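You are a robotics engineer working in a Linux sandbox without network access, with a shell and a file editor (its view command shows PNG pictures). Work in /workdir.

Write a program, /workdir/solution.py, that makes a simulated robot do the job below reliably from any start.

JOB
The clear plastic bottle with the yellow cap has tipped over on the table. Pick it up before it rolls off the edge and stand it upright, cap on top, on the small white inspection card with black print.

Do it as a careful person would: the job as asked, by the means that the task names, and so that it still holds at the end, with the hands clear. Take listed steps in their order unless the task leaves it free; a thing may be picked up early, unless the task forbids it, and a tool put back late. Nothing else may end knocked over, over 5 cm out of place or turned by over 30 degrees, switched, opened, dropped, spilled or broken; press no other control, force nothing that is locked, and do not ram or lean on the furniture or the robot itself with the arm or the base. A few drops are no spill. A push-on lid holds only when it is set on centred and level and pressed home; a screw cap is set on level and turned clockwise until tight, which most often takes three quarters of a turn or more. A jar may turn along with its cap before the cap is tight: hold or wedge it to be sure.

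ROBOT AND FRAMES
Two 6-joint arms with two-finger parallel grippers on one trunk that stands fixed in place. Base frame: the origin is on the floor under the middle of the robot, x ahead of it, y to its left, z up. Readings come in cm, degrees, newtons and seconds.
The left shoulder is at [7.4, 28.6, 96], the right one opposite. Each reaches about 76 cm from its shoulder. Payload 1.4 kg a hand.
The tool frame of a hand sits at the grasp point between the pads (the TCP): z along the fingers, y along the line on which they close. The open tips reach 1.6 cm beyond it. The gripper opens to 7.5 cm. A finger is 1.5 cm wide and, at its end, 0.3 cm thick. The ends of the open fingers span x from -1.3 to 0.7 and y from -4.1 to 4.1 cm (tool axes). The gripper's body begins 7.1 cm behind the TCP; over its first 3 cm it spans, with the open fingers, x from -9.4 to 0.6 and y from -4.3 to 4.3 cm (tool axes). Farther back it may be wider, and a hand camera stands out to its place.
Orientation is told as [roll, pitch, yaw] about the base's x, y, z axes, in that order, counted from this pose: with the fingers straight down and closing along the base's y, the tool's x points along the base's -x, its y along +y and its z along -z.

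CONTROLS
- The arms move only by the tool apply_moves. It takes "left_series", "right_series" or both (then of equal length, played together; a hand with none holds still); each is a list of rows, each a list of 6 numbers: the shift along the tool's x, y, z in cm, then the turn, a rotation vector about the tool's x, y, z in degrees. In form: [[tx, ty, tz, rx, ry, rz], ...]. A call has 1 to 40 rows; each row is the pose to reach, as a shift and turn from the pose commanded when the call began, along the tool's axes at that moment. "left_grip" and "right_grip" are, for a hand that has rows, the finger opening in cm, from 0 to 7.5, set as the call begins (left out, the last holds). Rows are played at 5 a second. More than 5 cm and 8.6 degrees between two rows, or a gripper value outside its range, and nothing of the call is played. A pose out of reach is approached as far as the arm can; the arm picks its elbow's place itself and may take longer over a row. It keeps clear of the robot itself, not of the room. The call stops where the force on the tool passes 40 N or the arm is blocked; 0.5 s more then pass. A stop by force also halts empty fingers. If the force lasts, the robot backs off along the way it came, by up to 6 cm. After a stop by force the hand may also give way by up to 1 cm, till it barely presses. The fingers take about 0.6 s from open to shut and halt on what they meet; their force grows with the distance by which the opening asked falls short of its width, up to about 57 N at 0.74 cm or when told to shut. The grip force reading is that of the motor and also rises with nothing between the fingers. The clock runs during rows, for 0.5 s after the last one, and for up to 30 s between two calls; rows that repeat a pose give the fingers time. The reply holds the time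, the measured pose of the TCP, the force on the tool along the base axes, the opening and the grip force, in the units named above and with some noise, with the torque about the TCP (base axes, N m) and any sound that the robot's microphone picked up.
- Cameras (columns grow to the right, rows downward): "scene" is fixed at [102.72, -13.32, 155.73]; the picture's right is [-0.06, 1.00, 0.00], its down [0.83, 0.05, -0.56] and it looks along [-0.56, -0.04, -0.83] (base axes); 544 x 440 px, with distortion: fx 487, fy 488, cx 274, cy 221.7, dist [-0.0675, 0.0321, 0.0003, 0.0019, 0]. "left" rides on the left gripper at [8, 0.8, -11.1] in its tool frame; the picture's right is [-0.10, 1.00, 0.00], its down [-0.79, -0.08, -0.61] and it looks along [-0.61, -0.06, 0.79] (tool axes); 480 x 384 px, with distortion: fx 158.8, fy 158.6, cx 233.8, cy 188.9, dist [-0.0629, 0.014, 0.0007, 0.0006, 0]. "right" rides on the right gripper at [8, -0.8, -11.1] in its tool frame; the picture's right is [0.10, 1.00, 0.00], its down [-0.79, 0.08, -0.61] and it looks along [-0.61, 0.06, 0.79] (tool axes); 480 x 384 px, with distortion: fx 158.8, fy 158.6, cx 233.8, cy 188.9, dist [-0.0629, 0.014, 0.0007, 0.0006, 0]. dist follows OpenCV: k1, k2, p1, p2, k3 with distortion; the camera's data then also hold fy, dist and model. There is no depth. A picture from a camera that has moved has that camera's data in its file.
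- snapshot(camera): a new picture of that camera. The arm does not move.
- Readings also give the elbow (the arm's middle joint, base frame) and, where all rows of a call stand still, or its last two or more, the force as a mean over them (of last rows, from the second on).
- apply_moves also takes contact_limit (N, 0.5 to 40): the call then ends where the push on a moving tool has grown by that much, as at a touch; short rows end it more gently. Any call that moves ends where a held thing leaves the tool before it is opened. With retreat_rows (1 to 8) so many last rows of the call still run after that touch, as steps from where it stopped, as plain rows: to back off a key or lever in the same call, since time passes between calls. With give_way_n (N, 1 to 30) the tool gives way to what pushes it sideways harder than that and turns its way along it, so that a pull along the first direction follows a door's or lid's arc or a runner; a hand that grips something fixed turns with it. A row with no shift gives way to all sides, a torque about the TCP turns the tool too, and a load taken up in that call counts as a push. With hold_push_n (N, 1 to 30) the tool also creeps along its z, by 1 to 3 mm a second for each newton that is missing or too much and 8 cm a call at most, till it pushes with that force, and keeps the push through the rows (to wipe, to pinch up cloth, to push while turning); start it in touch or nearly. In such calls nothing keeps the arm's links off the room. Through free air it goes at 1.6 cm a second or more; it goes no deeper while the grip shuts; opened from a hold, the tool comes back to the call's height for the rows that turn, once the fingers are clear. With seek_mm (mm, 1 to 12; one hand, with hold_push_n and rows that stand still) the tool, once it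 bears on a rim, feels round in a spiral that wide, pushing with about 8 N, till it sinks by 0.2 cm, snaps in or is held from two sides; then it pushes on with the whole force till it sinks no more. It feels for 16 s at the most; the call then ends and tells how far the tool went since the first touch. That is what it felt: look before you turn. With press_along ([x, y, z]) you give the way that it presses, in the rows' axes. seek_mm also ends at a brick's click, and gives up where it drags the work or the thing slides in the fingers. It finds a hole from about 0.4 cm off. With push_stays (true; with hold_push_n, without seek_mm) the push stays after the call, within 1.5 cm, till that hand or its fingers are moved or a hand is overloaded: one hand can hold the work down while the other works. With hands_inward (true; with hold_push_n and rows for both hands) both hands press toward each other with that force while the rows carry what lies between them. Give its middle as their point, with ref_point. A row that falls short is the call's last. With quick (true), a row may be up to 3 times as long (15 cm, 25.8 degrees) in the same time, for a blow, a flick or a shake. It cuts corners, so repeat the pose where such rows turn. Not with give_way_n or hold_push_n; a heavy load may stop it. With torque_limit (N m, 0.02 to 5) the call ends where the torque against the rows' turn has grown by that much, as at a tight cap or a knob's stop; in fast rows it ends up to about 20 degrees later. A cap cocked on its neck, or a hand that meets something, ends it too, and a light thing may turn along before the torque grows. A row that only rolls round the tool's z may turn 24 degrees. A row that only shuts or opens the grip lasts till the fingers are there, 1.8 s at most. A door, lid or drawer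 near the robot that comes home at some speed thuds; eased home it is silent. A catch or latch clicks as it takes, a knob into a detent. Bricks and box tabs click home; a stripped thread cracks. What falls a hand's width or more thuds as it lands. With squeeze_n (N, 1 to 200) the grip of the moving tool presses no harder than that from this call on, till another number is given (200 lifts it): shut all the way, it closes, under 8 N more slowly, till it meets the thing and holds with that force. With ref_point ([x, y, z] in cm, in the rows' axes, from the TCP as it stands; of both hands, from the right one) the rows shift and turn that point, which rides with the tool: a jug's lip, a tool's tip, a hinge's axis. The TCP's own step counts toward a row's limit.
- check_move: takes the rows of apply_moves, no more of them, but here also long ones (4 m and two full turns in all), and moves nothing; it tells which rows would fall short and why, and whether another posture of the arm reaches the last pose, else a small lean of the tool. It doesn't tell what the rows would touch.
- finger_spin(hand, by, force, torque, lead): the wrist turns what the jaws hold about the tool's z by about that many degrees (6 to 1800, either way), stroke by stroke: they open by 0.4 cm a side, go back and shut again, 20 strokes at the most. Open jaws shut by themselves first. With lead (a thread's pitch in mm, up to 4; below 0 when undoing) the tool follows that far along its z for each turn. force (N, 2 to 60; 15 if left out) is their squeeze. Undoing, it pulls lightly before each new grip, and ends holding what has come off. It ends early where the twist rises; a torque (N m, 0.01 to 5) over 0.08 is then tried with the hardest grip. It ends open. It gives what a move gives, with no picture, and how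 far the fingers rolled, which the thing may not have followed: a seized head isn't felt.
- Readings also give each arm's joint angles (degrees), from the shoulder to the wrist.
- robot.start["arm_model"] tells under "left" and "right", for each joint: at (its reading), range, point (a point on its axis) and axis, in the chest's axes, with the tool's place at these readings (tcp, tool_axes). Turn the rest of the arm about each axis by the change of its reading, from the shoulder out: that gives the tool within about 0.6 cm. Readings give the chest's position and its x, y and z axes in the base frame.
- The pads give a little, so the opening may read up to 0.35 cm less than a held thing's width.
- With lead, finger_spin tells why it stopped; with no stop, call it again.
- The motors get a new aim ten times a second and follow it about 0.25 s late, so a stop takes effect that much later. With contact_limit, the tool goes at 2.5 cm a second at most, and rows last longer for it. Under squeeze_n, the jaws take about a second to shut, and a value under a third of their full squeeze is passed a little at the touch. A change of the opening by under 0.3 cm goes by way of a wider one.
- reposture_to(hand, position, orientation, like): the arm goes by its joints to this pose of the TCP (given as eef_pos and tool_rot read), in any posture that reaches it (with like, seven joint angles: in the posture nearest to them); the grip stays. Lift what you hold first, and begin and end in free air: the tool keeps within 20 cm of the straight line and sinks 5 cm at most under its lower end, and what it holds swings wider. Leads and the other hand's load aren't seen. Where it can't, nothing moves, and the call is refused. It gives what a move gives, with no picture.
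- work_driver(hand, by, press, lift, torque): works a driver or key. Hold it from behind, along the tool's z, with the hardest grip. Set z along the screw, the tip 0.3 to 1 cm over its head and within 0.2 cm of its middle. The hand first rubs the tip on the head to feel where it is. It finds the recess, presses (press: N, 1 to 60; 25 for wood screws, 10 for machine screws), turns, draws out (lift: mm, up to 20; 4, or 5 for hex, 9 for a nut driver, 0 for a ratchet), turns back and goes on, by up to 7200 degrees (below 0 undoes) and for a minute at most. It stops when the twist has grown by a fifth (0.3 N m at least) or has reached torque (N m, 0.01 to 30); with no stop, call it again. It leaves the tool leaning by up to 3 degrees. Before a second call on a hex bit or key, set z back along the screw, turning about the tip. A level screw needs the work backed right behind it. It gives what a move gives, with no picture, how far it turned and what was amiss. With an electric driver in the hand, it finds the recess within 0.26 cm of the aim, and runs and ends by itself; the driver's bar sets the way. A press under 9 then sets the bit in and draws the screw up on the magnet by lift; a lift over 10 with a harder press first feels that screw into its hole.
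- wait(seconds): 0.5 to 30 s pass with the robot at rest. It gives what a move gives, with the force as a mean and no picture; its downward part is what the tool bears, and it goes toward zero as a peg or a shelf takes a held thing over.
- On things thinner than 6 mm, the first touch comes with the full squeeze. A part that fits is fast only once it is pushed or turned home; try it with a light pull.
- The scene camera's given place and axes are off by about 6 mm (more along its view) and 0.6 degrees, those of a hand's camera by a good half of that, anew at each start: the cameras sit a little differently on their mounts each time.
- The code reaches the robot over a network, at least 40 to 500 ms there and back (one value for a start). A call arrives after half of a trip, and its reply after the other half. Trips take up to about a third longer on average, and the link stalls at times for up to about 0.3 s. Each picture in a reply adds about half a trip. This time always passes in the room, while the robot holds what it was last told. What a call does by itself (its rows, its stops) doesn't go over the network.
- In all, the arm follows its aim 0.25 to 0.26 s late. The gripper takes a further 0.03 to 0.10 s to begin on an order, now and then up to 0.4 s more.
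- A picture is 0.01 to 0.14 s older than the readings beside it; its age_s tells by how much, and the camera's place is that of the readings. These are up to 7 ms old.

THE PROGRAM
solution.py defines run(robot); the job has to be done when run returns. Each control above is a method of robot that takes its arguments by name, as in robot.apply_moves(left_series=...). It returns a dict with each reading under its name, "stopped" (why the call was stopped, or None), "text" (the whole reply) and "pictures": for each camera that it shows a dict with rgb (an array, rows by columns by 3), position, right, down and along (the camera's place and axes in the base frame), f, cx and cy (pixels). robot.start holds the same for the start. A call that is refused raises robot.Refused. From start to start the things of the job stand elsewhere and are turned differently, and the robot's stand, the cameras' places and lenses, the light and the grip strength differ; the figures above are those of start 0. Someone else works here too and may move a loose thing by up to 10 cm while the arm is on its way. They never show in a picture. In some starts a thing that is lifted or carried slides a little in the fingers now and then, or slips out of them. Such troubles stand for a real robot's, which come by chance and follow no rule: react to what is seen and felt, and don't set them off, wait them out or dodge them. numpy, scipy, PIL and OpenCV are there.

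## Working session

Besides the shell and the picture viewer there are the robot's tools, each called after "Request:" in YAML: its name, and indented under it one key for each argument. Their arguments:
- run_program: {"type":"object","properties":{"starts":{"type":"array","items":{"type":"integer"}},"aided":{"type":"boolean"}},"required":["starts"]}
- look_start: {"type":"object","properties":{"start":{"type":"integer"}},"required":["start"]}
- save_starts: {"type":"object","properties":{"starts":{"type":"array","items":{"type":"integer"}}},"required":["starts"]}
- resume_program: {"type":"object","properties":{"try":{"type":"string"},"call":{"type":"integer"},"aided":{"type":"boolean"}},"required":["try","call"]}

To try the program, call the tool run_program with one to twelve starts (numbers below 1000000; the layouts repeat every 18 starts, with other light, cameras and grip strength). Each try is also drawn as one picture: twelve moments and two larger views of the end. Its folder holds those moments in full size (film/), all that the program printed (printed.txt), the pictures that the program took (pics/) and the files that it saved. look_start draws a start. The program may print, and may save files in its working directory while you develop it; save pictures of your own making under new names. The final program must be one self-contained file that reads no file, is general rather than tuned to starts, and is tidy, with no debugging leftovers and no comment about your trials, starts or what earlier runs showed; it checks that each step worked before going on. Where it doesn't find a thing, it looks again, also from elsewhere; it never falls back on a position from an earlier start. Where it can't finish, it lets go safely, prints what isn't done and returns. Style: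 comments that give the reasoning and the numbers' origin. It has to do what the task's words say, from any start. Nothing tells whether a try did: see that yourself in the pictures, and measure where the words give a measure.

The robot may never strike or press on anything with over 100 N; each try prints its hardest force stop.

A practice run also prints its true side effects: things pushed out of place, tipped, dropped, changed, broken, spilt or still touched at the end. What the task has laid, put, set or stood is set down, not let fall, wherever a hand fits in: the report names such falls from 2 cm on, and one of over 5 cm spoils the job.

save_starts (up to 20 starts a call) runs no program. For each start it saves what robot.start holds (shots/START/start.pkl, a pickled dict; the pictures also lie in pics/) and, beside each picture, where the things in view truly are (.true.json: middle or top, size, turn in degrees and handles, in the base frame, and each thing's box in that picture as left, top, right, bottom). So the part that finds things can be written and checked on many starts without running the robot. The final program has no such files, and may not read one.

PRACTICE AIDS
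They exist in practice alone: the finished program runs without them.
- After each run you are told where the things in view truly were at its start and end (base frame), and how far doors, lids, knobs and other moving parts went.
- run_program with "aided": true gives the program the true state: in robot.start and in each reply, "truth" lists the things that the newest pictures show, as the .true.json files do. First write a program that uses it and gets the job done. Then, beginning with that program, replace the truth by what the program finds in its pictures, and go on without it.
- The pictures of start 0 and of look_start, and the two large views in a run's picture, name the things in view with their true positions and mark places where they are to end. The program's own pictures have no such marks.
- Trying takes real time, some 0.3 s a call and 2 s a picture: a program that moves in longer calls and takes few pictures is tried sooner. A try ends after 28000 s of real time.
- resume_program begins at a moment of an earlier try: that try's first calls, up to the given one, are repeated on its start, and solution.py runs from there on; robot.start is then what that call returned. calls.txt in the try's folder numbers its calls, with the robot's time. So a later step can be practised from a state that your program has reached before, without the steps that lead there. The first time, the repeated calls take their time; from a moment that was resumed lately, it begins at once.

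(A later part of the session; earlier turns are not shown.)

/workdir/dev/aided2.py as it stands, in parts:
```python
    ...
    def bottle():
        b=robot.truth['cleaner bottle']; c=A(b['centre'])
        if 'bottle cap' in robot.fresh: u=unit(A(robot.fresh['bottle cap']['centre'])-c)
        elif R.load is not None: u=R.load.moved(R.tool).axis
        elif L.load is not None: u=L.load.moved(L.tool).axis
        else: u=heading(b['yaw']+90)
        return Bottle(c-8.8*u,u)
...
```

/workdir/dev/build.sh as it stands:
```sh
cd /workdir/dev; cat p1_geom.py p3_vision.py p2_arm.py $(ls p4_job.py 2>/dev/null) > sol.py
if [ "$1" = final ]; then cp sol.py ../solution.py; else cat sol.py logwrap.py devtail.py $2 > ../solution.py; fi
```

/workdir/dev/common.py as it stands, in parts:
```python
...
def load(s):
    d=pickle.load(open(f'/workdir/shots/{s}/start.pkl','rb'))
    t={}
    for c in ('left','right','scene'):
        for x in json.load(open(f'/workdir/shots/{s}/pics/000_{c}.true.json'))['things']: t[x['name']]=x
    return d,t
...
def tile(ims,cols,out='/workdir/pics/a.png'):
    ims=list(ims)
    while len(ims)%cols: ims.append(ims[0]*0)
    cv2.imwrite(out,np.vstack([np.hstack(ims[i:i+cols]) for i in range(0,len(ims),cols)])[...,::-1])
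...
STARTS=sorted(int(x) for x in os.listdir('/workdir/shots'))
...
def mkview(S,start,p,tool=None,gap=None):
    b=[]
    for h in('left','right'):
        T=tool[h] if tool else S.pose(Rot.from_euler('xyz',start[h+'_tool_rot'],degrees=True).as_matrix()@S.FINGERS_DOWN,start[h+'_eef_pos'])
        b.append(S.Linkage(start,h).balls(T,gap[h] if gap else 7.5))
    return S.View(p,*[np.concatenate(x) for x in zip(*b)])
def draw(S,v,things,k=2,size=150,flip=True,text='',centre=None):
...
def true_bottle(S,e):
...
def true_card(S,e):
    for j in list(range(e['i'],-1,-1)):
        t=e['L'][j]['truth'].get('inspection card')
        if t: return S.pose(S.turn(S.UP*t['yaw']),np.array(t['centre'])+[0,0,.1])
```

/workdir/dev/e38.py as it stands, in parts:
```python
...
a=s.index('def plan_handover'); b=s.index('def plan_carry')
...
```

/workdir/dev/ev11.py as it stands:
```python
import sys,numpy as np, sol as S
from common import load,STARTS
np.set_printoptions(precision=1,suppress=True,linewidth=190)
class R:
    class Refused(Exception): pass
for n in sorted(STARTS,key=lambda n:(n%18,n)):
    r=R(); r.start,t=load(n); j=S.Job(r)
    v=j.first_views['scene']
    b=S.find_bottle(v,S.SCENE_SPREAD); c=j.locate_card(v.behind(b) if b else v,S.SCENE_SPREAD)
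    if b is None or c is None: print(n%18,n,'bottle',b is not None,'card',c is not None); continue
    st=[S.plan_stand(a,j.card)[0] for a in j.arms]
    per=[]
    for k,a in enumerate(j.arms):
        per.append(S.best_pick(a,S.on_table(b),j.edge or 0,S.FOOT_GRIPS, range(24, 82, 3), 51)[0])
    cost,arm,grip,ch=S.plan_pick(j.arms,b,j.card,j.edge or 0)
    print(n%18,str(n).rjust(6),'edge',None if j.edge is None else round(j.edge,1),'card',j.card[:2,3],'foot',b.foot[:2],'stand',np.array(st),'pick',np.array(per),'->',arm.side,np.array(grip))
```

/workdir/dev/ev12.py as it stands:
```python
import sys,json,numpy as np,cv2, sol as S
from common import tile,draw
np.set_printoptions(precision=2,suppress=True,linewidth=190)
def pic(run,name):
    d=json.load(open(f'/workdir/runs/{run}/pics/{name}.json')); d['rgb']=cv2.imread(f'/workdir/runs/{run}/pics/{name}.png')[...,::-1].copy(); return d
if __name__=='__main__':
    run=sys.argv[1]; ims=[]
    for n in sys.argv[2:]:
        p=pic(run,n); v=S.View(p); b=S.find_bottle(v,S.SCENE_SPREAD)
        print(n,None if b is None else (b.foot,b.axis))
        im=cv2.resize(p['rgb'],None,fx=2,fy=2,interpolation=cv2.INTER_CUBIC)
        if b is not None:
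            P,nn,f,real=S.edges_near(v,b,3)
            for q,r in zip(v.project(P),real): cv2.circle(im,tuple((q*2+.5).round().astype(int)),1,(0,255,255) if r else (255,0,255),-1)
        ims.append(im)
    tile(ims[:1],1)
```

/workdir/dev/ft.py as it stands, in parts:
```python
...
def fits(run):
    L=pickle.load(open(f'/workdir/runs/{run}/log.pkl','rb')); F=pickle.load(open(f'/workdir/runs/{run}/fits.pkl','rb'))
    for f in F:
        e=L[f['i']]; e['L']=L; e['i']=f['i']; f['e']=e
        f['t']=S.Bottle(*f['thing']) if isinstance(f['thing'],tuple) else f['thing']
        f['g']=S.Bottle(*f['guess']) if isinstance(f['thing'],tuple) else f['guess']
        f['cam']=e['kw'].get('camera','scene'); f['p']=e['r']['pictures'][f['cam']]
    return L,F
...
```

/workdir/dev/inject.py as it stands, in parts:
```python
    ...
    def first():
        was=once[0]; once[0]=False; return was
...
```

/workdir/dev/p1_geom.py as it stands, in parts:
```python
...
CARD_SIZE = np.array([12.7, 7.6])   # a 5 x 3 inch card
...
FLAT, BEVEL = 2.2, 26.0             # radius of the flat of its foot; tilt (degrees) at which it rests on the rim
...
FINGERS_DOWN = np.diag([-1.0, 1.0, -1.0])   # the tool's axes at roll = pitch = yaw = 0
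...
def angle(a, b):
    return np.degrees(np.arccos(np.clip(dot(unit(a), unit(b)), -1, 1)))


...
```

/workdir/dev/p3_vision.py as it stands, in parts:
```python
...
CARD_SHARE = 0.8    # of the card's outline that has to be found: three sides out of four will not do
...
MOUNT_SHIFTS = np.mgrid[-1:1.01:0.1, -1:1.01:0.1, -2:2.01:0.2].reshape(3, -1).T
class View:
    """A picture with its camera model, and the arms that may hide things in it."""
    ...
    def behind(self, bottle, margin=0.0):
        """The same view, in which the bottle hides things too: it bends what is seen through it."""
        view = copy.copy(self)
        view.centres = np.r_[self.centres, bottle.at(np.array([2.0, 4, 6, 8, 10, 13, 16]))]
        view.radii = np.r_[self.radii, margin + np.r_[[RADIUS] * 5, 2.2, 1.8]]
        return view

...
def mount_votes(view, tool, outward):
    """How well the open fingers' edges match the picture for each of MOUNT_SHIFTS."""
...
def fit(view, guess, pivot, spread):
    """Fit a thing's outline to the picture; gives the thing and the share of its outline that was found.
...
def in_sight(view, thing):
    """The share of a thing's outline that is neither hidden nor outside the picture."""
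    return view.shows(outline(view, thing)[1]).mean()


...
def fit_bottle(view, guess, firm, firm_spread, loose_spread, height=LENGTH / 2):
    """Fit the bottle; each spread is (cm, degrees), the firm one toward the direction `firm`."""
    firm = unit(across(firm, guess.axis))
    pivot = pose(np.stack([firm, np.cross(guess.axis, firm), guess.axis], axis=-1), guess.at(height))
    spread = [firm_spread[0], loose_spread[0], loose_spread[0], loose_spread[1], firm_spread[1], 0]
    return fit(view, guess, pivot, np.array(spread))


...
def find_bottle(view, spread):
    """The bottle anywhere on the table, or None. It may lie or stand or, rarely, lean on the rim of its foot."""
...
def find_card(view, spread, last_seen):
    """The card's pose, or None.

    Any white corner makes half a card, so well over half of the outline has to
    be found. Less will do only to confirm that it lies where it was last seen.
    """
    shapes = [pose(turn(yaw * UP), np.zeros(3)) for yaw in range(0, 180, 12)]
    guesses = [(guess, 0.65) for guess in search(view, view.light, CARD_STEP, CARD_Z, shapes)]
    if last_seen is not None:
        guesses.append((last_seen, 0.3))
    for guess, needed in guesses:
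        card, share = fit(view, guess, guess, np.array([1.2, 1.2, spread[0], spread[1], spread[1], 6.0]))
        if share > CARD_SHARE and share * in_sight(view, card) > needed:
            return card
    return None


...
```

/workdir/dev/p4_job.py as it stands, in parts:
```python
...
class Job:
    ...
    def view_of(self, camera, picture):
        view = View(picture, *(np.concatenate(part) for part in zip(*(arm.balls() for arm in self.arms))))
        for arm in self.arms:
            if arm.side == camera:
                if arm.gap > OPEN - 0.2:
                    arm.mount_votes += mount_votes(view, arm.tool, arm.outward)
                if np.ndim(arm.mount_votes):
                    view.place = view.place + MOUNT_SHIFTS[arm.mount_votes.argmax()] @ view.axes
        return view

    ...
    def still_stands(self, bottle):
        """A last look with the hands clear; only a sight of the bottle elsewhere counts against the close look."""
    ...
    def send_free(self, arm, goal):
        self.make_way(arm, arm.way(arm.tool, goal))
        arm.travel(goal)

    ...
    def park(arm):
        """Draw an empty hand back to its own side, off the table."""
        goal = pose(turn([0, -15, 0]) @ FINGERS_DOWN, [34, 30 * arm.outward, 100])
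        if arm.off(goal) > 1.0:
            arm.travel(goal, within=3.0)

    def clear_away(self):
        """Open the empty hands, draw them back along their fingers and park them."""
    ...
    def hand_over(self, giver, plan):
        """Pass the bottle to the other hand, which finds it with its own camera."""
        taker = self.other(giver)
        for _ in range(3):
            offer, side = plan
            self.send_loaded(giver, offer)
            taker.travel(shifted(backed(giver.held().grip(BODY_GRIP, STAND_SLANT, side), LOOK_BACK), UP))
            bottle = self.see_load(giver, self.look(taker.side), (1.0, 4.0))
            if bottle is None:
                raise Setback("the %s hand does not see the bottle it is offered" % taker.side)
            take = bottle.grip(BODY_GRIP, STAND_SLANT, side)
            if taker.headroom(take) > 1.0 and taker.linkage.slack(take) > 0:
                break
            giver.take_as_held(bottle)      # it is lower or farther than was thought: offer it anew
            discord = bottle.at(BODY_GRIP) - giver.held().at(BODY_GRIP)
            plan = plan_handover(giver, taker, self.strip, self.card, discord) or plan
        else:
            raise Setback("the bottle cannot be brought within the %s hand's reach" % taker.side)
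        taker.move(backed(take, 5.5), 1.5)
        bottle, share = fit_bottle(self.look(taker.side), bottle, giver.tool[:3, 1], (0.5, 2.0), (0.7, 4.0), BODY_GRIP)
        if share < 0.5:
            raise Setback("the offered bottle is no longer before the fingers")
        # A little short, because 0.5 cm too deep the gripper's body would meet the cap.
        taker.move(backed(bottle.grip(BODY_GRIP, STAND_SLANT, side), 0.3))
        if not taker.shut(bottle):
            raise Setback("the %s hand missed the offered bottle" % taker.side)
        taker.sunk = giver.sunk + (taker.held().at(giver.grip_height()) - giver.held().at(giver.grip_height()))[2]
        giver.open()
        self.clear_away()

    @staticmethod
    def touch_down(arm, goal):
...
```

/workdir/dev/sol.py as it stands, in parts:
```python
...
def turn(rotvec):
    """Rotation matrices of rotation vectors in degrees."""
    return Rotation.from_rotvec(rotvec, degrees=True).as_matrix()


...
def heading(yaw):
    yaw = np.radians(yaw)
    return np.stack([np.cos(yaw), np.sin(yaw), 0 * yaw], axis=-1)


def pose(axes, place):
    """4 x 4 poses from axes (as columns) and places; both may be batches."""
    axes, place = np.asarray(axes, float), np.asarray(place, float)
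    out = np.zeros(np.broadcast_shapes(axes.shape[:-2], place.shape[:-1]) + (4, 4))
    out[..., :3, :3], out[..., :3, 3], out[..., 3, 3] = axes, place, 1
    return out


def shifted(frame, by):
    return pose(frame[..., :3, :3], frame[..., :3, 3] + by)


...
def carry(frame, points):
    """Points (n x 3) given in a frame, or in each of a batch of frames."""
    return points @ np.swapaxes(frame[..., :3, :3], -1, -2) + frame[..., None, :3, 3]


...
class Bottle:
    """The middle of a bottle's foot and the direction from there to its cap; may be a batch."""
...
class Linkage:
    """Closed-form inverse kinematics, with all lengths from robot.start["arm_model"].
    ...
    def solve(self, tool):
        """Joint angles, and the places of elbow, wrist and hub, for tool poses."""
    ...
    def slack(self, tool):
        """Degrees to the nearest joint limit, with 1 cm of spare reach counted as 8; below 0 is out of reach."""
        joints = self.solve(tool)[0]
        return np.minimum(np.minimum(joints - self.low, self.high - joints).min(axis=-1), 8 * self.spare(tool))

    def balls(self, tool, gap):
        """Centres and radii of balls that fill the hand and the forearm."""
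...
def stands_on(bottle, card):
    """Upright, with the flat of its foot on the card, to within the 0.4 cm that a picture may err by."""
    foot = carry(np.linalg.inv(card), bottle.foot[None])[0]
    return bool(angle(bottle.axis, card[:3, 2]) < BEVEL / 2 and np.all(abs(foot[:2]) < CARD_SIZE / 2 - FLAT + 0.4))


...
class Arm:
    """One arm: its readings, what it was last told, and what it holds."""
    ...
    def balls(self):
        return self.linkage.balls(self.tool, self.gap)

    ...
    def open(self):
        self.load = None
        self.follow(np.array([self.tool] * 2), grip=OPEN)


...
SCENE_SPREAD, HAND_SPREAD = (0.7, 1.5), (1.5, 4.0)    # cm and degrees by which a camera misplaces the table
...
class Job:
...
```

View /workdir/runs/030_start733340/film.png

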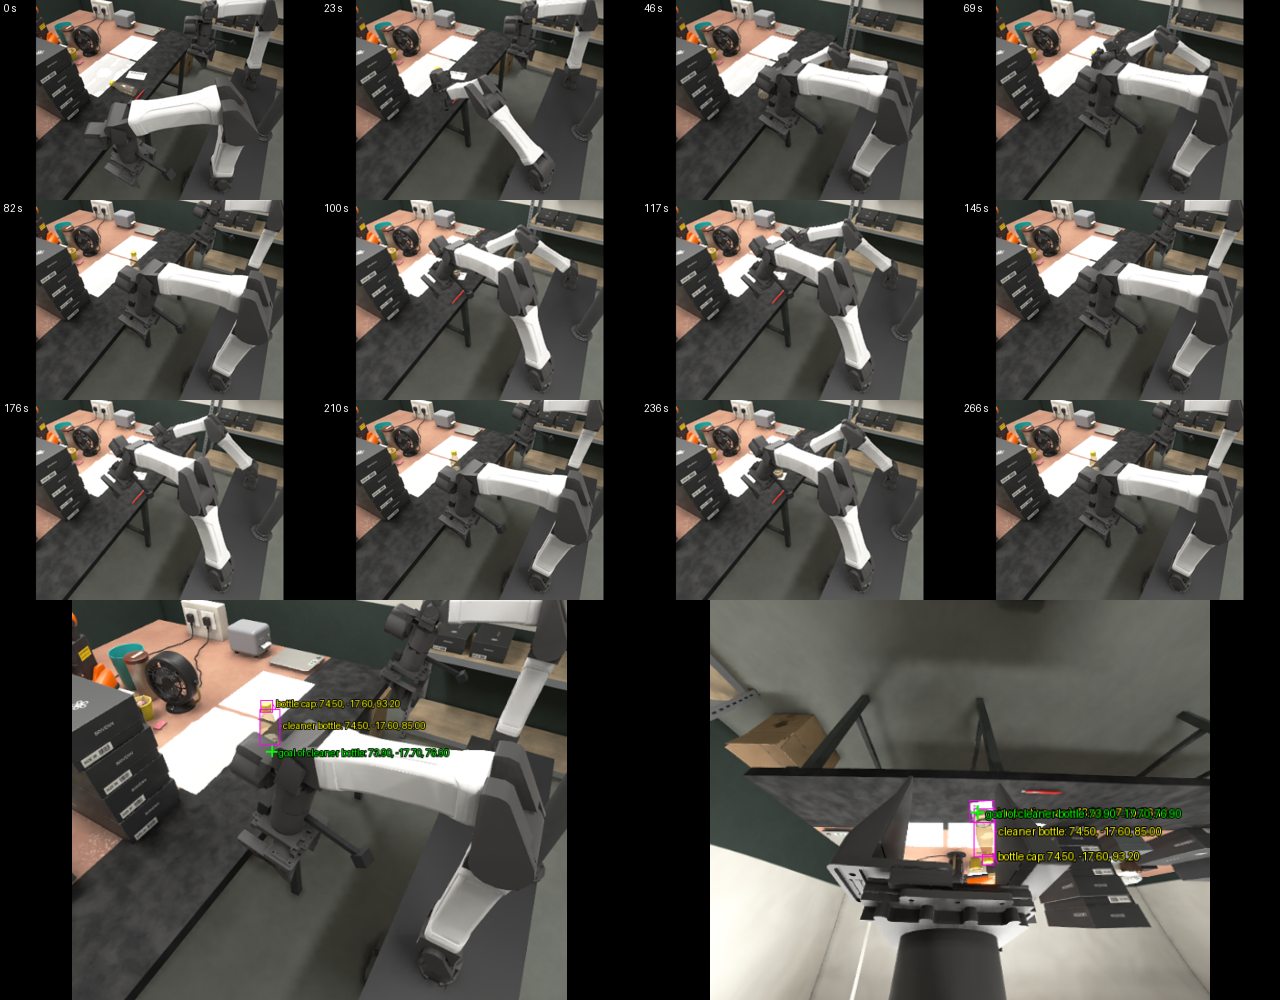

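```bash
cd /workdir/runs; ls 030_start733340/pics | grep png | tr '\n' ' '; grep snapshot 030_start733340/calls.txt | tr '\n' ';'
```

```text
000_left.png 000_right.png 000_scene.png 003_left.png 005_left.png 020_right.png 022_right.png 038_right.png 043_right.png 050_right.png 053_right.png 057_scene.png 058_scene.png 061_left.png 064_right.png 066_right.png 074_right.png 075_right.png 076_scene.png 092_right.png 098_scene.png 100_left.png 103_right.png 105_right.png 119_right.png 124_right.png 129_right.png 132_right.png 138_scene.png 139_scene.png 141_left.png 143_right.png 146_right.png 154_right.png 157_right.png 164_right.png 166_right.png 172_scene.png 2 7.0 s snapshot;4 9.5 s snapshot;15 31.4 s snapshot;17 34.0 s snapshot;29 57.9 s snapshot;33 64.1 s snapshot;39 72.3 s snapshot;41 76.2 s snapshot;44 82.0 s snapshot;45 83.9 s snapshot;47 89.6 s snapshot;49 94.8 s snapshot;51 97.4 s snapshot;57 107.0 s snapshot;58 108.0 s snapshot;59 109.5 s snapshot;72 132.3 s snapshot;77 145.4 s snapshot;79 151.0 s snapshot;81 157.4 s snapshot;83 160.0 s snapshot;95 181.8 s snapshot;99 188.3 s snapshot;104 195.1 s snapshot;106 199.3 s snapshot;111 209.8 s snapshot;112 212.1 s snapshot;114 218.0 s snapshot;116 223.6 s snapshot;118 226.2 s snapshot;125 238.6 s snapshot;128 243.4 s snapshot;134 251.4 s snapshot;136 255.2 s snapshot;141 265.7 s snapshot;
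```

```bash
cd /workdir/dev; cat > ev14.py <<'E'
import sys,json,numpy as np,cv2, sol as S
from common import tile,draw,load
from ev12 import pic
np.set_printoptions(precision=2,suppress=True,linewidth=190)
class R:
    class Refused(Exception): pass
r=R(); r.start,t=load(733340); j=S.Job(r)
card=S.pose(S.turn(S.UP*-165.),[73.9,-17.6,76.2]); true=S.Bottle([74.4,-17.6,76.2],S.UP)
park=lambda a:S.pose(S.turn([0,-15,0])@S.FINGERS_DOWN,[34,30*a.outward,100])
over=S.pose(S.turn([0,-35,0])@S.FINGERS_DOWN,[54,18,100])
def mk(p,left):
    b=[j.arms[0].linkage.balls(left,7.5),j.arms[1].linkage.balls(park(j.arms[1]),7.5)]
    return S.View(p,*[np.concatenate(x) for x in zip(*b)])
ims=[]
for run,n in [('028','068_left'),('030','061_left'),('030','141_left')]:
    v=mk(pic(run+'_start733340',n),over); v.place=v.place+S.MOUNT_SHIFTS[j.arms[0].mount_votes.argmax()]@v.axes
    b=S.find_bottle(v,S.HAND_SPREAD); c=S.find_card(v.behind(b),S.HAND_SPREAD,card)
    print(n,b.foot,b.axis,None if c is None else (c[:3,3],c[:3,2],S.carry(np.linalg.inv(c),b.foot[None]),S.stands_on(b,c)))
    ims.append(draw(S,v,[b,c],k=4,size=170,text=n))
for run,n in [('028','054_scene'),('030','057_scene'),('030','172_scene')]:
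    v=mk(pic(run+'_start733340',n),park(j.arms[0]))
    for off in ([0,0,0],[2,0,0],[-2,0,0],[0,2,0],[0,-2,0],[3,3,0],[-3,-3,0]):
        b,sh=S.fit_bottle(v,S.Bottle(true.foot+off,S.UP),S.heading(0.0),(2.0,1.5),(2.0,1.5)); c=S.find_card(v.behind(b),S.SCENE_SPREAD,S.shifted(card,np.array(off)))
        print(n,off,b.foot,b.axis,round(sh,2),S.in_sight(v,b),S.in_sight(v,card),None if c is None else (c[:3,3],S.stands_on(b,c)))
    ims.append(draw(S,v,[b,c],k=4,size=170,flip=False,text=n))
tile(ims,3)
E
python ev14.py
```

```text
068_left [ 76.8  -19.58  76.69] [ 0.04 -0.02  1.  ] (array([ 74.64, -21.94,  75.94]), array([ 0.01, -0.16,  0.99]), array([[ 1.46, -2.91,  0.39]]), False)
061_left [ 76.46 -19.5   76.76] [ 0.04 -0.03  1.  ] (array([ 74.68, -21.81,  76.03]), array([ 0.02, -0.16,  0.99]), array([[ 1.58, -2.54,  0.37]]), False)
141_left [ 76.78 -20.3   76.88] [ 0.03 -0.02  1.  ] (array([ 75.25, -18.21,  77.84]), array([-0.03,  0.04,  1.  ]), array([[ 0.87, -2.39, -1.09]]), False)
054_scene [0, 0, 0] [ 74.4 -17.6  76.2] [0. 0. 1.] 0.0 0.16129032258064516 0.0 None
054_scene [2, 0, 0] [ 76.4 -17.6  76.2] [0. 0. 1.] 0.0 0.1935483870967742 0.0 None
054_scene [-2, 0, 0] [ 72.4 -17.6  76.2] [0. 0. 1.] 0.0 0.12903225806451613 0.0 None
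054_scene [0, 2, 0] [ 74.4 -15.6  76.2] [0. 0. 1.] 0.0 0.14516129032258066 0.0 None
054_scene [0, -2, 0] [ 74.4 -19.6  76.2] [0. 0. 1.] 0.0 0.1774193548387097 0.0 None
054_scene [3, 3, 0] [ 77.4 -14.6  76.2] [0. 0. 1.] 0.0 0.2903225806451613 0.0 None
054_scene [-3, -3, 0] [ 71.4 -20.6  76.2] [0. 0. 1.] 0.0 0.16129032258064516 0.0 None
057_scene [0, 0, 0] [ 74.4 -17.6  76.2] [0. 0. 1.] 0.0 0.16129032258064516 0.0 None
057_scene [2, 0, 0] [ 76.4 -17.6  76.2] [0. 0. 1.] 0.0 0.1935483870967742 0.0 None
057_scene [-2, 0, 0] [ 72.4 -17.6  76.2] [0. 0. 1.] 0.0 0.12903225806451613 0.0 None
057_scene [0, 2, 0] [ 74.4 -15.6  76.2] [0. 0. 1.] 0.0 0.14516129032258066 0.0 None
057_scene [0, -2, 0] [ 74.4 -19.6  76.2] [0. 0. 1.] 0.0 0.1774193548387097 0.0 None
057_scene [3, 3, 0] [ 77.4 -14.6  76.2] [0. 0. 1.] 0.0 0.2903225806451613 0.0 None
057_scene [-3, -3, 0] [ 71.4 -20.6  76.2] [0. 0. 1.] 0.0 0.16129032258064516 0.0 None
172_scene [0, 0, 0] [ 74.4 -17.6  76.2] [0. 0. 1.] 0.0 0.16129032258064516 0.0 None
172_scene [2, 0, 0] [ 74.77 -18.45  75.46] [-0. -0.  1.] 0.9 0.14516129032258066 0.0 None
172_scene [-2, 0, 0] [ 72.4 -17.6  76.2] [0. 0. 1.] 0.0 0.12903225806451613 0.0 None
172_scene [0, 2, 0] [ 74.4 -15.6  76.2] [0. 0. 1.] 0.0 0.14516129032258066 0.0 None
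172_scene [0, -2, 0] [ 75.33 -19.24  76.64] [0. 0. 1.] 1.0 0.19047619047619047 0.0 None
172_scene [3, 3, 0] [ 77.4 -14.6  76.2] [0. 0. 1.] 0.0 0.2903225806451613 0.0 None
172_scene [-3, -3, 0] [ 74.29 -18.17  75.79] [0. 0. 1.] 1.0 0.16129032258064516 0.0 None
```

View /workdir/pics/a.png

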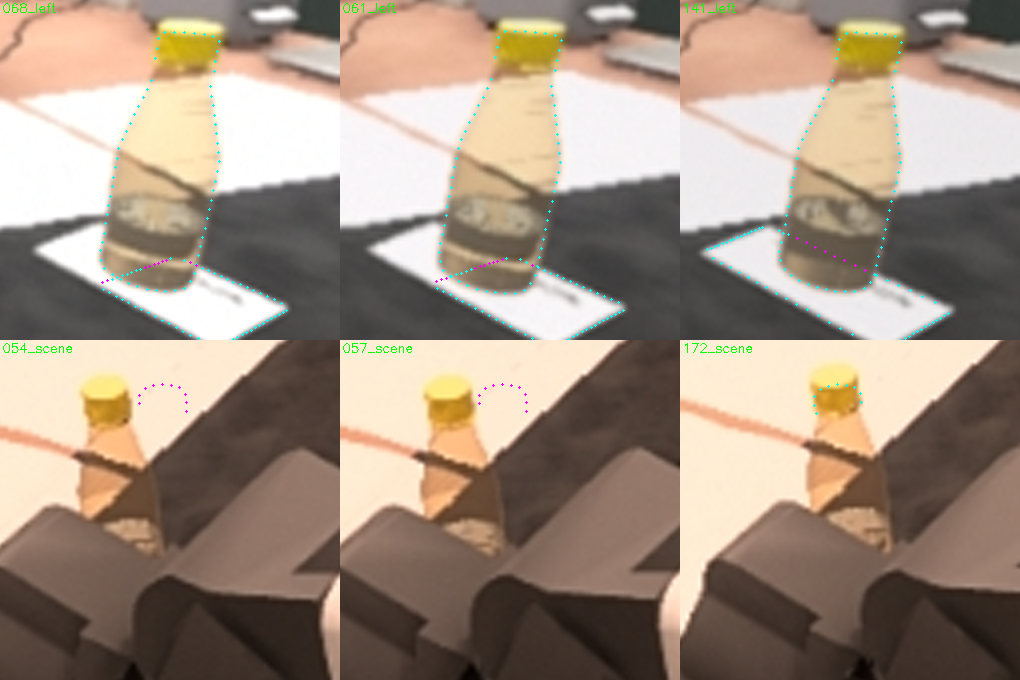

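```bash
cd /workdir/dev; cat > ev15.py <<'E'
import numpy as np, sol as S
from common import load,STARTS
np.set_printoptions(precision=2,suppress=True,linewidth=190)
C=[(34,30),(24,30),(24,42),(32,44),(26,20),(36,20)]
st=[];A=[]
for n in sorted(STARTS,key=lambda n:(n%18,n)):
    s,t=load(n); st.append([*s['left_eef_pos'],*s['right_eef_pos']])
    if 'inspection card' not in t: continue
    c=t['inspection card']; card=S.pose(S.turn(S.UP*c['yaw']),c['centre']); p=s['pictures']['scene']; row=[]
    for h,o in(('left',1),('right',-1)):
        L=S.Linkage(s,h); r=[]
        for x,y in C:
            T=S.pose(S.turn([0,-15,0])@S.FINGERS_DOWN,[x,y*o,100]); v=S.View(p,*L.balls(T,7.5))
            r.append(S.in_sight(v,card))
            if n==0: print(h,x,y,L.slack(T),L.solve(T)[0])
        row.append(r)
    row=np.array(row); A.append(row)
    if row.min()<1: print(n,np.round(p['position']),np.round(c['centre'][:2]),row[0],row[1])
A=np.array(A); print(len(A),(A.min(1)<.9).sum(0)); st=np.array(st); print(st.min(0),st.max(0))
E
python ev15.py
```

```text
left 34 30 22.28904704248589 [ -0.05  -2.46 101.74  65.71  89.99  -0.03]
left 24 30 17.009492458692023 [ -0.07 -24.25 118.25  70.99  89.99  -0.05]
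left 24 42 17.520248561735144 [-33.84 -15.53 112.5   70.48  81.72 -32.91]
left 32 44 20.465600261371037 [-28.41   1.38  97.82  67.53  82.93 -27.57]
left 26 20 18.851865757961946 [ 26.59 -14.26 111.63  69.15  96.66  25.82]
left 36 20 21.260779684682802 [18.43  5.63 93.36 66.74 94.7  17.86]
right 34 30 22.305488039310376 [  0.05  -2.43 101.74  65.69  90.01   0.04]
right 24 30 17.03414118976343 [  0.07 -24.22 118.26  70.97  90.01   0.06]
right 24 42 17.541384655325203 [-33.72 -15.55 112.53  70.46  81.73 -32.82]
right 32 44 20.49043869546415 [-28.31   1.36  97.86  67.51  82.94 -27.5 ]
right 26 20 18.873230139413067 [ 26.69 -14.19 111.6   69.13  96.67  25.89]
right 36 20 21.266555866223115 [18.51  5.68 93.33 66.73 94.71 17.92]
18 [ 17.  75. 189.] [ 64. -28.] [1.   1.   1.   1.   1.   0.64] [1. 1. 1. 1. 1. 1.]
733340 [ 13.  62. 154.] [ 74. -18.] [0.   1.   1.   1.   1.   0.61] [1. 1. 1. 1. 1. 1.]
21 [ 18.  55. 162.] [ 58. -16.] [0.48 1.   1.   1.   1.   0.  ] [1. 1. 1. 1. 1. 1.]
43 [ 20. -36. 157.] [ 73. -16.] [1. 1. 1. 1. 1. 1.] [0.56 1.   1.   1.   1.   1.  ]
44 [ 21.  63. 155.] [ 64. -24.] [0.   1.   1.   1.   1.   0.39] [1. 1. 1. 1. 1. 1.]
45 [ -3.  72. 188.] [ 74. -14.] [0.81 1.   1.   1.   1.   0.45] [1. 1. 1. 1. 1. 1.]
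46 [  7.  67. 194.] [ 63. -19.] [1.   1.   1.   1.   1.   0.31] [1. 1. 1. 1. 1. 1.]
65 [ 19. -39. 149.] [74. -5.] [1. 1. 1. 1. 1. 1.] [0.   1.   1.   1.   1.   0.95]
32 [ 11.  99. 172.] [ 70. -11.] [0.95 1.   1.   0.61 1.   1.  ] [1. 1. 1. 1. 1. 1.]
51 [ 18.  61. 155.] [ 70. -14.] [0.   1.   1.   1.   1.   0.89] [1. 1. 1. 1. 1. 1.]
232 [ 14.  66. 129.] [59.  7.] [0.59 1.   0.19 0.   1.   1.  ] [1. 1. 1. 1. 1. 1.]
66 [8 0 1 2 0 7]
[ 25.05   4.64  96.92  24.95 -28.52  97.11] [ 35.67  47.67 103.    35.39  -1.11 103.04]
```

```bash
cd /workdir/dev; sed -i 's/^C=.*/C=[(34,30),(24,30),(26,30),(27,30),(28,30),(27,33)]/' ev15.py; python ev15.py; cat inj.sh; cat devtail.py; ls; grep -n "stands_on" p*.py
```

```text
left 34 30 22.28904704248589 [ -0.05  -2.46 101.74  65.71  89.99  -0.03]
left 24 30 17.009492458692023 [ -0.07 -24.25 118.25  70.99  89.99  -0.05]
left 26 30 18.760989966128818 [ -0.07 -19.85 115.6   69.24  89.99  -0.04]
left 27 30 19.505092604540437 [ -0.06 -17.65 114.15  68.49  89.99  -0.04]
left 28 30 20.161805517241646 [ -0.06 -15.47 112.62  67.84  89.99  -0.04]
left 27 33 19.50963852335309 [ -8.22 -17.14 113.79  68.49  87.89  -7.92]
right 34 30 22.305488039310376 [  0.05  -2.43 101.74  65.69  90.01   0.04]
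right 24 30 17.03414118976343 [  0.07 -24.22 118.26  70.97  90.01   0.06]
right 26 30 18.78415160058475 [  0.07 -19.82 115.6   69.22  90.01   0.06]
right 27 30 19.527463335664663 [  0.06 -17.63 114.15  68.47  90.01   0.05]
right 28 30 20.183361507827726 [  0.06 -15.44 112.62  67.82  90.01   0.05]
right 27 33 19.531788631110913 [ -8.09 -17.12 113.8   68.47  87.91  -7.83]
733340 [ 13.  62. 154.] [ 74. -18.] [0.   1.   1.   0.94 0.66 0.66] [1. 1. 1. 1. 1. 1.]
21 [ 18.  55. 162.] [ 58. -16.] [0.48 1.   1.   0.89 0.72 1.  ] [1. 1. 1. 1. 1. 1.]
43 [ 20. -36. 157.] [ 73. -16.] [1. 1. 1. 1. 1. 1.] [0.56 1.   1.   1.   1.   1.  ]
44 [ 21.  63. 155.] [ 64. -24.] [0. 1. 1. 1. 1. 1.] [1. 1. 1. 1. 1. 1.]
45 [ -3.  72. 188.] [ 74. -14.] [0.81 1.   1.   1.   1.   1.  ] [1. 1. 1. 1. 1. 1.]
65 [ 19. -39. 149.] [74. -5.] [1. 1. 1. 1. 1. 1.] [0.   1.   1.   1.   0.88 1.  ]
32 [ 11.  99. 172.] [ 70. -11.] [0.95 1.   1.   1.   1.   1.  ] [1. 1. 1. 1. 1. 1.]
51 [ 18.  61. 155.] [ 70. -14.] [0. 1. 1. 1. 1. 1.] [1. 1. 1. 1. 1. 1.]
232 [ 14.  66. 129.] [59.  7.] [0.59 1.   1.   1.   1.   0.73] [1. 1. 1. 1. 1. 1.]
66 [8 0 0 1 3 2]
[ 25.05   4.64  96.92  24.95 -28.52  97.11] [ 35.67  47.67 103.    35.39  -1.11 103.04]
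cd /workdir/dev; sh build.sh dev inject.py; echo "TESTS='$1'.split(','); SEED=${2:-0}" >> ../solution.py

_run=run; _fit=fit; FITS=[]
def fit(view,guess,pivot,spread):
    t,s=_fit(view,guess,pivot,spread); st=[f.name for f in traceback.extract_stack()][-5:-1]
    FITS.append(dict(i=len(SPY.log)-1,share=s,stack=st,place=view.place,thing=(t.foot,t.axis) if isinstance(t,Bottle) else t,guess=(guess.foot,guess.axis) if isinstance(t,Bottle) else guess))
    return t,s
def run(robot):
    global SPY
    SPY=Spy(robot); FITS.clear()
    try: _run(SPY)
    finally: SPY.save(); pickle.dump(FITS,open('fits.pkl','wb'))
aided1.py
aided2.py
build.sh
cal.py
cl.py
common.py
cov.py
devtail.py
dr.py
e30.py
e31.py
e32.py
e33.py
e34.py
e35.py
e36.py
e37.py
e38.py
ed.py
ev1.py
ev10.py
ev11.py
ev12.py
ev13.py
ev14.py
ev15.py
ev2.py
ev3.py
ev4.py
ev5.py
ev6.py
ev7.py
ev8.py
ev9.py
final_v1.py
final_v2.py
fr.py
fr2.py
ft.py
fv.py
gf.py
gp.py
hist.py
ho.py
ho2.py
hs.py
inj.sh
inject.py
jt.py
kin.py
lag.py
logwrap.py
mk11.py
osc.py
p1_geom.py
p2_arm.py
p3_vision.bak
p3_vision.py
p4_job.bak
p4_job.py
probe_base.py
sheet.py
sl.py
sol.py
st.py
t1.py
tl.py
tv.py
tx.py
p1_geom.py:255:def stands_on(bottle, card):
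p4_job.py:260:            if bottle and card is not None and stands_on(bottle, card):
p4_job.py:297:        return card is None or stands_on(seen, card)
p4_job.py:453:        return bottle_share > 0.6 and card_share > CARD_SHARE and stands_on(bottle, card) and self.still_stands(bottle)
```

```bash
cd /workdir/dev && python - <<'E'
def sub(p,old,new):
    s=open(p).read(); assert s.count(old)==1,old; open(p,'w').write(s.replace(old,new))
J='p4_job.py'
sub(J,'''        """Draw an empty hand back to its own side, off the table."""
        goal = pose(turn([0, -15, 0]) @ FINGERS_DOWN, [34, 30 * arm.outward, 100])
''','''        """Draw an empty hand back before its own shoulder, out of the fixed camera's view of the table."""
        goal = pose(turn([0, -15, 0]) @ FINGERS_DOWN, [26, 30 * arm.outward, 100])
''')
sub(J,'''            for arm in self.arms:
                self.send_free(arm, pose(turn([0, -35, 0])''','''            card_y = 0.0 if self.card is None else self.card[1, 3]
            for arm in sorted(self.arms, key=lambda arm: -arm.outward * card_y):    # the nearer one sees it better
                self.send_free(arm, pose(turn([0, -35, 0])''')
sub(J,"if bottle and card is not None and stands_on(bottle, card):","if bottle and card is not None and stands_on(view, bottle, card):")
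sub(J,"return card is None or stands_on(seen, card)","return card is None or stands_on(view, seen, card)")
sub(J,'''        self.clear_away()
        return bottle_share > 0.6 and card_share > CARD_SHARE and stands_on(bottle, card) and self.still_stands(bottle)
''','''        stands = bottle_share > 0.6 and card_share > CARD_SHARE and stands_on(view, bottle, card)
        self.clear_away()
        return stands and self.still_stands(bottle)
''')
s=open('p1_geom.py').read(); i=s.index('\n\ndef stands_on('); open('p1_geom.py','w').write(s[:i])
V='p3_vision.py'
sub(V,'''    for guess, needed in guesses:
        card, share = fit(view, guess, guess, np.array([1.2, 1.2, spread[0], spread[1], spread[1], 6.0]))
        if share > CARD_SHARE and share * in_sight(view, card) > needed:
            return card
    return None
''','''    best, merit = None, 0.0
    for guess, needed in guesses:
        card, share = fit(view, guess, guess, np.array([1.2, 1.2, spread[0], spread[1], spread[1], 6.0]))
        score = share * in_sight(view, card)
        if share > CARD_SHARE and score > max(needed, merit):
            best, merit = card, score
        if merit > 0.9:
            break
    return best


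def stands_on(view, bottle, card):
    """Upright, with the flat of its foot on the card, to within the 0.4 cm that a picture may err by."""
    foot, eye = carry(np.linalg.inv(card), np.array([bottle.foot, view.place]))
    # A picture tells directions better than distances, so the foot is where its ray meets the card's plane.
    foot = eye + (foot - eye) * eye[2] / (eye[2] - foot[2])
    return bool(angle(bottle.axis, card[:3, 2]) < BEVEL / 2 and np.all(abs(foot[:2]) < CARD_SIZE / 2 - FLAT + 0.4))
''')
E
tail -5 p1_geom.py; sh build.sh; cat inject.py logwrap.py; ls ../runs/*/fits.pkl | wc -l;  ls ../runs/*/fits.pkl | tail -70 | tr '\n' ' '
```

```text
    balls = [(x, sign * (gap / 2 + y), z, r) for x, y, z, r in finger for sign in (-1, 1)]
    balls += [(x, y, -8.6, 1.8) for x in (-1.0, -4.4, -7.8) for y in (-2.8, 0.0, 2.8)]     # slide
    balls += [(-4.4, 0.0, z, 3.3) for z in (-11.5, -14.5, -17.5)]                            # motors
    balls += [(1.0, 0.0, -13.0, 1.2), (4.5, 0.0, -12.5, 1.2), (8.6, 0.0, -11.9, 2.0)]        # camera on its stalk
    return np.array(balls)

# practice only: faults put in on purpose to exercise the recovery paths
import zlib
_run2=run
def run(robot):
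    rng=np.random.default_rng(zlib.crc32(robot.start['pictures']['scene']['rgb'].tobytes())+SEED)
    test=TESTS[rng.integers(len(TESTS))]; once=[True]; keep={k:getattr(Job,k) for k in('survey','touch_down','step','aim_at_card')}; fol=Arm.follow
    by=heading(rng.uniform(0,360))*rng.uniform(3,10); part=rng.uniform(.3,1)
    count=[0]; at=rng.integers(1,16)
    print('TEST',test,by[:2] if test in('bottle','card') else round(part,2))
    def first():
        was=once[0]; once[0]=False; return was
    def survey(self):
        b,done=keep['survey'](self)
        if test=='bottle' and first(): b=Bottle(b.foot+by*[-1 if by[0]>2 else 1,1,1],b.axis)
        if test=='card' and first(): self.card=shifted(self.card,by*[-1 if self.card[0,3]+by[0]>76 else 1,1,1])
        return b,done
    def touch_down(arm,goal):
        if test=='beside' and first():
            goal=shifted(goal,np.array([0,-11.5,0])); arm.move(shifted(goal,2*UP))
        return keep['touch_down'](arm,goal)
    def follow(self,path,resting=False,grip=None):
        if self.load is not None and len(path)>15 and test==self.side and first():
            n=int(len(path)*part); fol(self,path[:n]); load=self.load; self.load=None
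            self.send(np.array([self.aim]*3),grip=6.6); self.send(np.array([self.aim]*3),grip=0.0); self.load=load; path=path[n-1:]
        count[0]+=1
        if test=='adrift' and count[0]>=at and first():
            fol(self,path[:len(path)//2+1],resting,grip); print('adrift at',[f.name for f in traceback.extract_stack()][-5:-1])
            self.aim,self.adrift=self.linkage.tool_at(self.linkage.solve(self.tool)[0]-self.sag()),True; raise Setback('test')
        return fol(self,path,resting,grip)
    def step(self):
        if test=='put' and self.holder() is not None and first(): self.put_down(self.holder()); return False
        return keep['step'](self)
    hr=Arm.headroom
    def headroom(self,*a):
        if test=='reoffer' and traceback.extract_stack()[-2].name=='hand_over' and first(): return 0.
        return hr(self,*a)
    Arm.headroom=headroom
    Job.survey=survey; Job.touch_down=staticmethod(touch_down); Job.step=step; Arm.follow=follow
    try: _run2(robot)
    finally:
        Job.survey=keep['survey']; Job.touch_down=staticmethod(keep['touch_down']); Job.step=keep['step']; Arm.follow=fol; Arm.headroom=hr


import pickle, traceback
np.set_printoptions(precision=1,suppress=True,linewidth=170)
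class Spy:
    def __init__(s,robot):
        s._r=robot; s.start=robot.start; s.Refused=robot.Refused; s.log=[]; s.tag='start'; s.rd=dict(robot.start); s.truth={}; s.note(robot.start,'start',{})
    def note(s,r,name,kw):
        s.rd.update({k:v for k,v in r.items() if k!='pictures'})
        s.fresh={t['name']:t for t in r.get('truth') or []}; s.truth.update(s.fresh)
        st=[f.name for f in traceback.extract_stack()]; st=st[st.index('run')+1:-2] if 'run' in st else st
        tool={h:pose(Rotation.from_euler('xyz',s.rd[h+'_tool_rot'],degrees=True).as_matrix()@FINGERS_DOWN,s.rd[h+'_eef_pos']) for h in('left','right')}
        s.log.append(dict(tag=s.tag,name=name,kw=dict(kw),r=r,truth=s.fresh,tool=tool,stack=st,time=s.rd['time_s'],gap={h:s.rd[h+'_finger_gap'] for h in tool}))
    def __getattr__(s,n):
        def f(**kw):
            r=getattr(s._r,n)(**kw); s.note(r,n,kw); return r
        return f
    def save(s): pickle.dump(s.log,open('log.pkl','wb'))
169
../runs/018_start0/fits.pkl ../runs/018_start10/fits.pkl ../runs/018_start14/fits.pkl ../runs/018_start16/fits.pkl ../runs/018_start17/fits.pkl ../runs/018_start2/fits.pkl ../runs/018_start20/fits.pkl ../runs/018_start3/fits.pkl ../runs/018_start5/fits.pkl ../runs/018_start6/fits.pkl ../runs/018_start7/fits.pkl ../runs/018_start8/fits.pkl ../runs/019_start0/fits.pkl ../runs/019_start14/fits.pkl ../runs/019_start20/fits.pkl ../runs/019_start21/fits.pkl ../runs/019_start22/fits.pkl ../runs/019_start24/fits.pkl ../runs/019_start25/fits.pkl ../runs/019_start26/fits.pkl ../runs/019_start28/fits.pkl ../runs/019_start3/fits.pkl ../runs/019_start5/fits.pkl ../runs/019_start7/fits.pkl ../runs/020_start108/fits.pkl ../runs/020_start109/fits.pkl ../runs/020_start110/fits.pkl ../runs/020_start111/fits.pkl ../runs/020_start112/fits.pkl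 ../runs/020_start113/fits.pkl ../runs/020_start114/fits.pkl ../runs/020_start115/fits.pkl ../runs/020_start116/fits.pkl ../runs/020_start117/fits.pkl ../runs/020_start118/fits.pkl ../runs/020_start119/fits.pkl ../runs/022_start120/fits.pkl ../runs/022_start121/fits.pkl ../runs/022_start122/fits.pkl ../runs/022_start123/fits.pkl ../runs/022_start124/fits.pkl ../runs/022_start125/fits.pkl ../runs/022_start126/fits.pkl ../runs/022_start127/fits.pkl ../runs/022_start128/fits.pkl ../runs/022_start129/fits.pkl ../runs/022_start130/fits.pkl ../runs/022_start131/fits.pkl ../runs/023_start132/fits.pkl ../runs/023_start133/fits.pkl ../runs/023_start134/fits.pkl ../runs/023_start135/fits.pkl ../runs/023_start136/fits.pkl ../runs/023_start137/fits.pkl ../runs/023_start138/fits.pkl ../runs/023_start139/fits.pkl ../runs/023_start141/fits.pkl ../runs/023_start144/fits.pkl ../runs/023_start146/fits.pkl ../runs/023_start148/fits.pkl ../runs/024_start128/fits.pkl ../runs/024_start131/fits.pkl ../runs/024_start137/fits.pkl ../runs/024_start139/fits.pkl ../runs/024_start146/fits.pkl ../runs/024_start149/fits.pkl ../runs/024_start150/fits.pkl ../runs/024_start151/fits.pkl ../runs/024_start152/fits.pkl ../runs/024_start153/fits.pkl 
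```

```bash
cd /workdir/dev; cat > ev16.py <<'E'
import glob,pickle,numpy as np, sol as S
from common import true_bottle,true_card
np.set_printoptions(precision=2,suppress=True,linewidth=190)
E={'stand':[],'still':[]}
for f in sorted(glob.glob('/workdir/runs/0[12][890234]_*/fits.pkl')):
    if int(f.split('/')[-2][:3])<18: continue
    F=pickle.load(open(f,'rb')); L=pickle.load(open(f.replace('fits','log'),'rb'))
    for k,a in enumerate(F[:-1]):
        if not isinstance(a['thing'],tuple): continue
        kind='stand' if a['stack'][-2]=='stand' else 'still' if a['stack'][-2]=='still_stands' else None
        if not kind: continue
        cs=[c for c in F[k+1:] if c['i']==a['i'] and not isinstance(c['thing'],tuple)]
        if not cs or cs[-1]['share']<.8 or a['share']<.6: continue
        c=cs[-1]['thing']; e=L[a['i']]; e['L']=L; e['i']=a['i']; tb,_=true_bottle(S,e); tc=true_card(S,e)
        if tb is None or tc is None: continue
        foot,eye=S.carry(np.linalg.inv(c),np.array([a['thing'][0],a['place']])); f2=eye+(foot-eye)*eye[2]/(eye[2]-foot[2])
        t=(tb.foot-tc[:3,3])@c[:3,:3]
        E[kind].append([np.linalg.norm((foot-t)[:2]),np.linalg.norm((f2-t)[:2]),eye[2]])
for k,v in E.items():
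    v=np.array(v); print(k,len(v),np.percentile(v,[50,90,100],axis=0).T,v[:,2].min())
E
python ev16.py; python ev11.py > /tmp/e11.txt; grep -vc -- '-> left' /tmp/e11.txt; cat > ev17.py <<'E'
import numpy as np, sol as S, importlib.util,time
from common import load,STARTS,mkview
sp=importlib.util.spec_from_file_location('o','final_v2.py'); O=importlib.util.module_from_spec(sp); sp.loader.exec_module(O)
for n in STARTS:
    s,t=load(n); p=s['pictures']['scene']
    a=S.find_card(mkview(S,s,p),S.SCENE_SPREAD,None); b=O.find_card(mkview(O,s,p),O.SCENE_SPREAD,None)
    if a is None or b is None or np.abs(a-b)[:3,3].max()>.05: print(n,None if a is None else a[:3,3],None if b is None else b[:3,3],t['inspection card']['centre'])
E
python ev17.py; sed -i 's/S.stands_on(b,c)/S.stands_on(v,b,c)/' ev14.py; python ev14.py | head -3
```

```text
stand 69 [[ 0.22  0.54  1.07]
 [ 0.29  0.4   0.48]
 [ 9.26 10.78 14.09]] 6.367380835204912
still 67 [[  0.46   1.1    1.48]
 [  0.2    0.32   0.65]
 [ 71.2   91.71 107.55]] 52.32603760047941
1
068_left [ 76.8  -19.58  76.69] [ 0.04 -0.02  1.  ] (array([ 74.35, -17.47,  78.41]), array([-0.02,  0.04,  1.  ]), array([[-1.74,  2.63, -1.85]]), True)
061_left [ 76.46 -19.5   76.76] [ 0.04 -0.03  1.  ] (array([ 74.46, -17.44,  78.42]), array([-0.01,  0.04,  1.  ]), array([[-1.35,  2.46, -1.76]]), True)
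141_left [ 76.78 -20.3   76.88] [ 0.03 -0.02  1.  ] (array([ 74.59, -17.46,  78.39]), array([-0.01,  0.04,  1.  ]), array([[-1.32,  3.28, -1.64]]), True)
```

```bash
cd /workdir/dev; python - <<'E'
s=open('inject.py').read()
s=s.replace("    hr=Arm.headroom\n","""    ss,ov=Job.still_stands,Job.overviews
    def still_stands(self,b):
        if test=='blind' and first(): return False
        return ss(self,b)
    def overviews(self):
        for v,sp in ov(self):
            if test=='blind' and not once[0]:
                print('view',sp)
                if sp==SCENE_SPREAD: continue
            yield v,sp
    Job.still_stands=still_stands; Job.overviews=overviews
    hr=Arm.headroom
""")
open('inject.py','w').write(s)
E
sh inj.sh blind,blind,blind,beside,put,card,bottle 3
```

```text
(no output)
```

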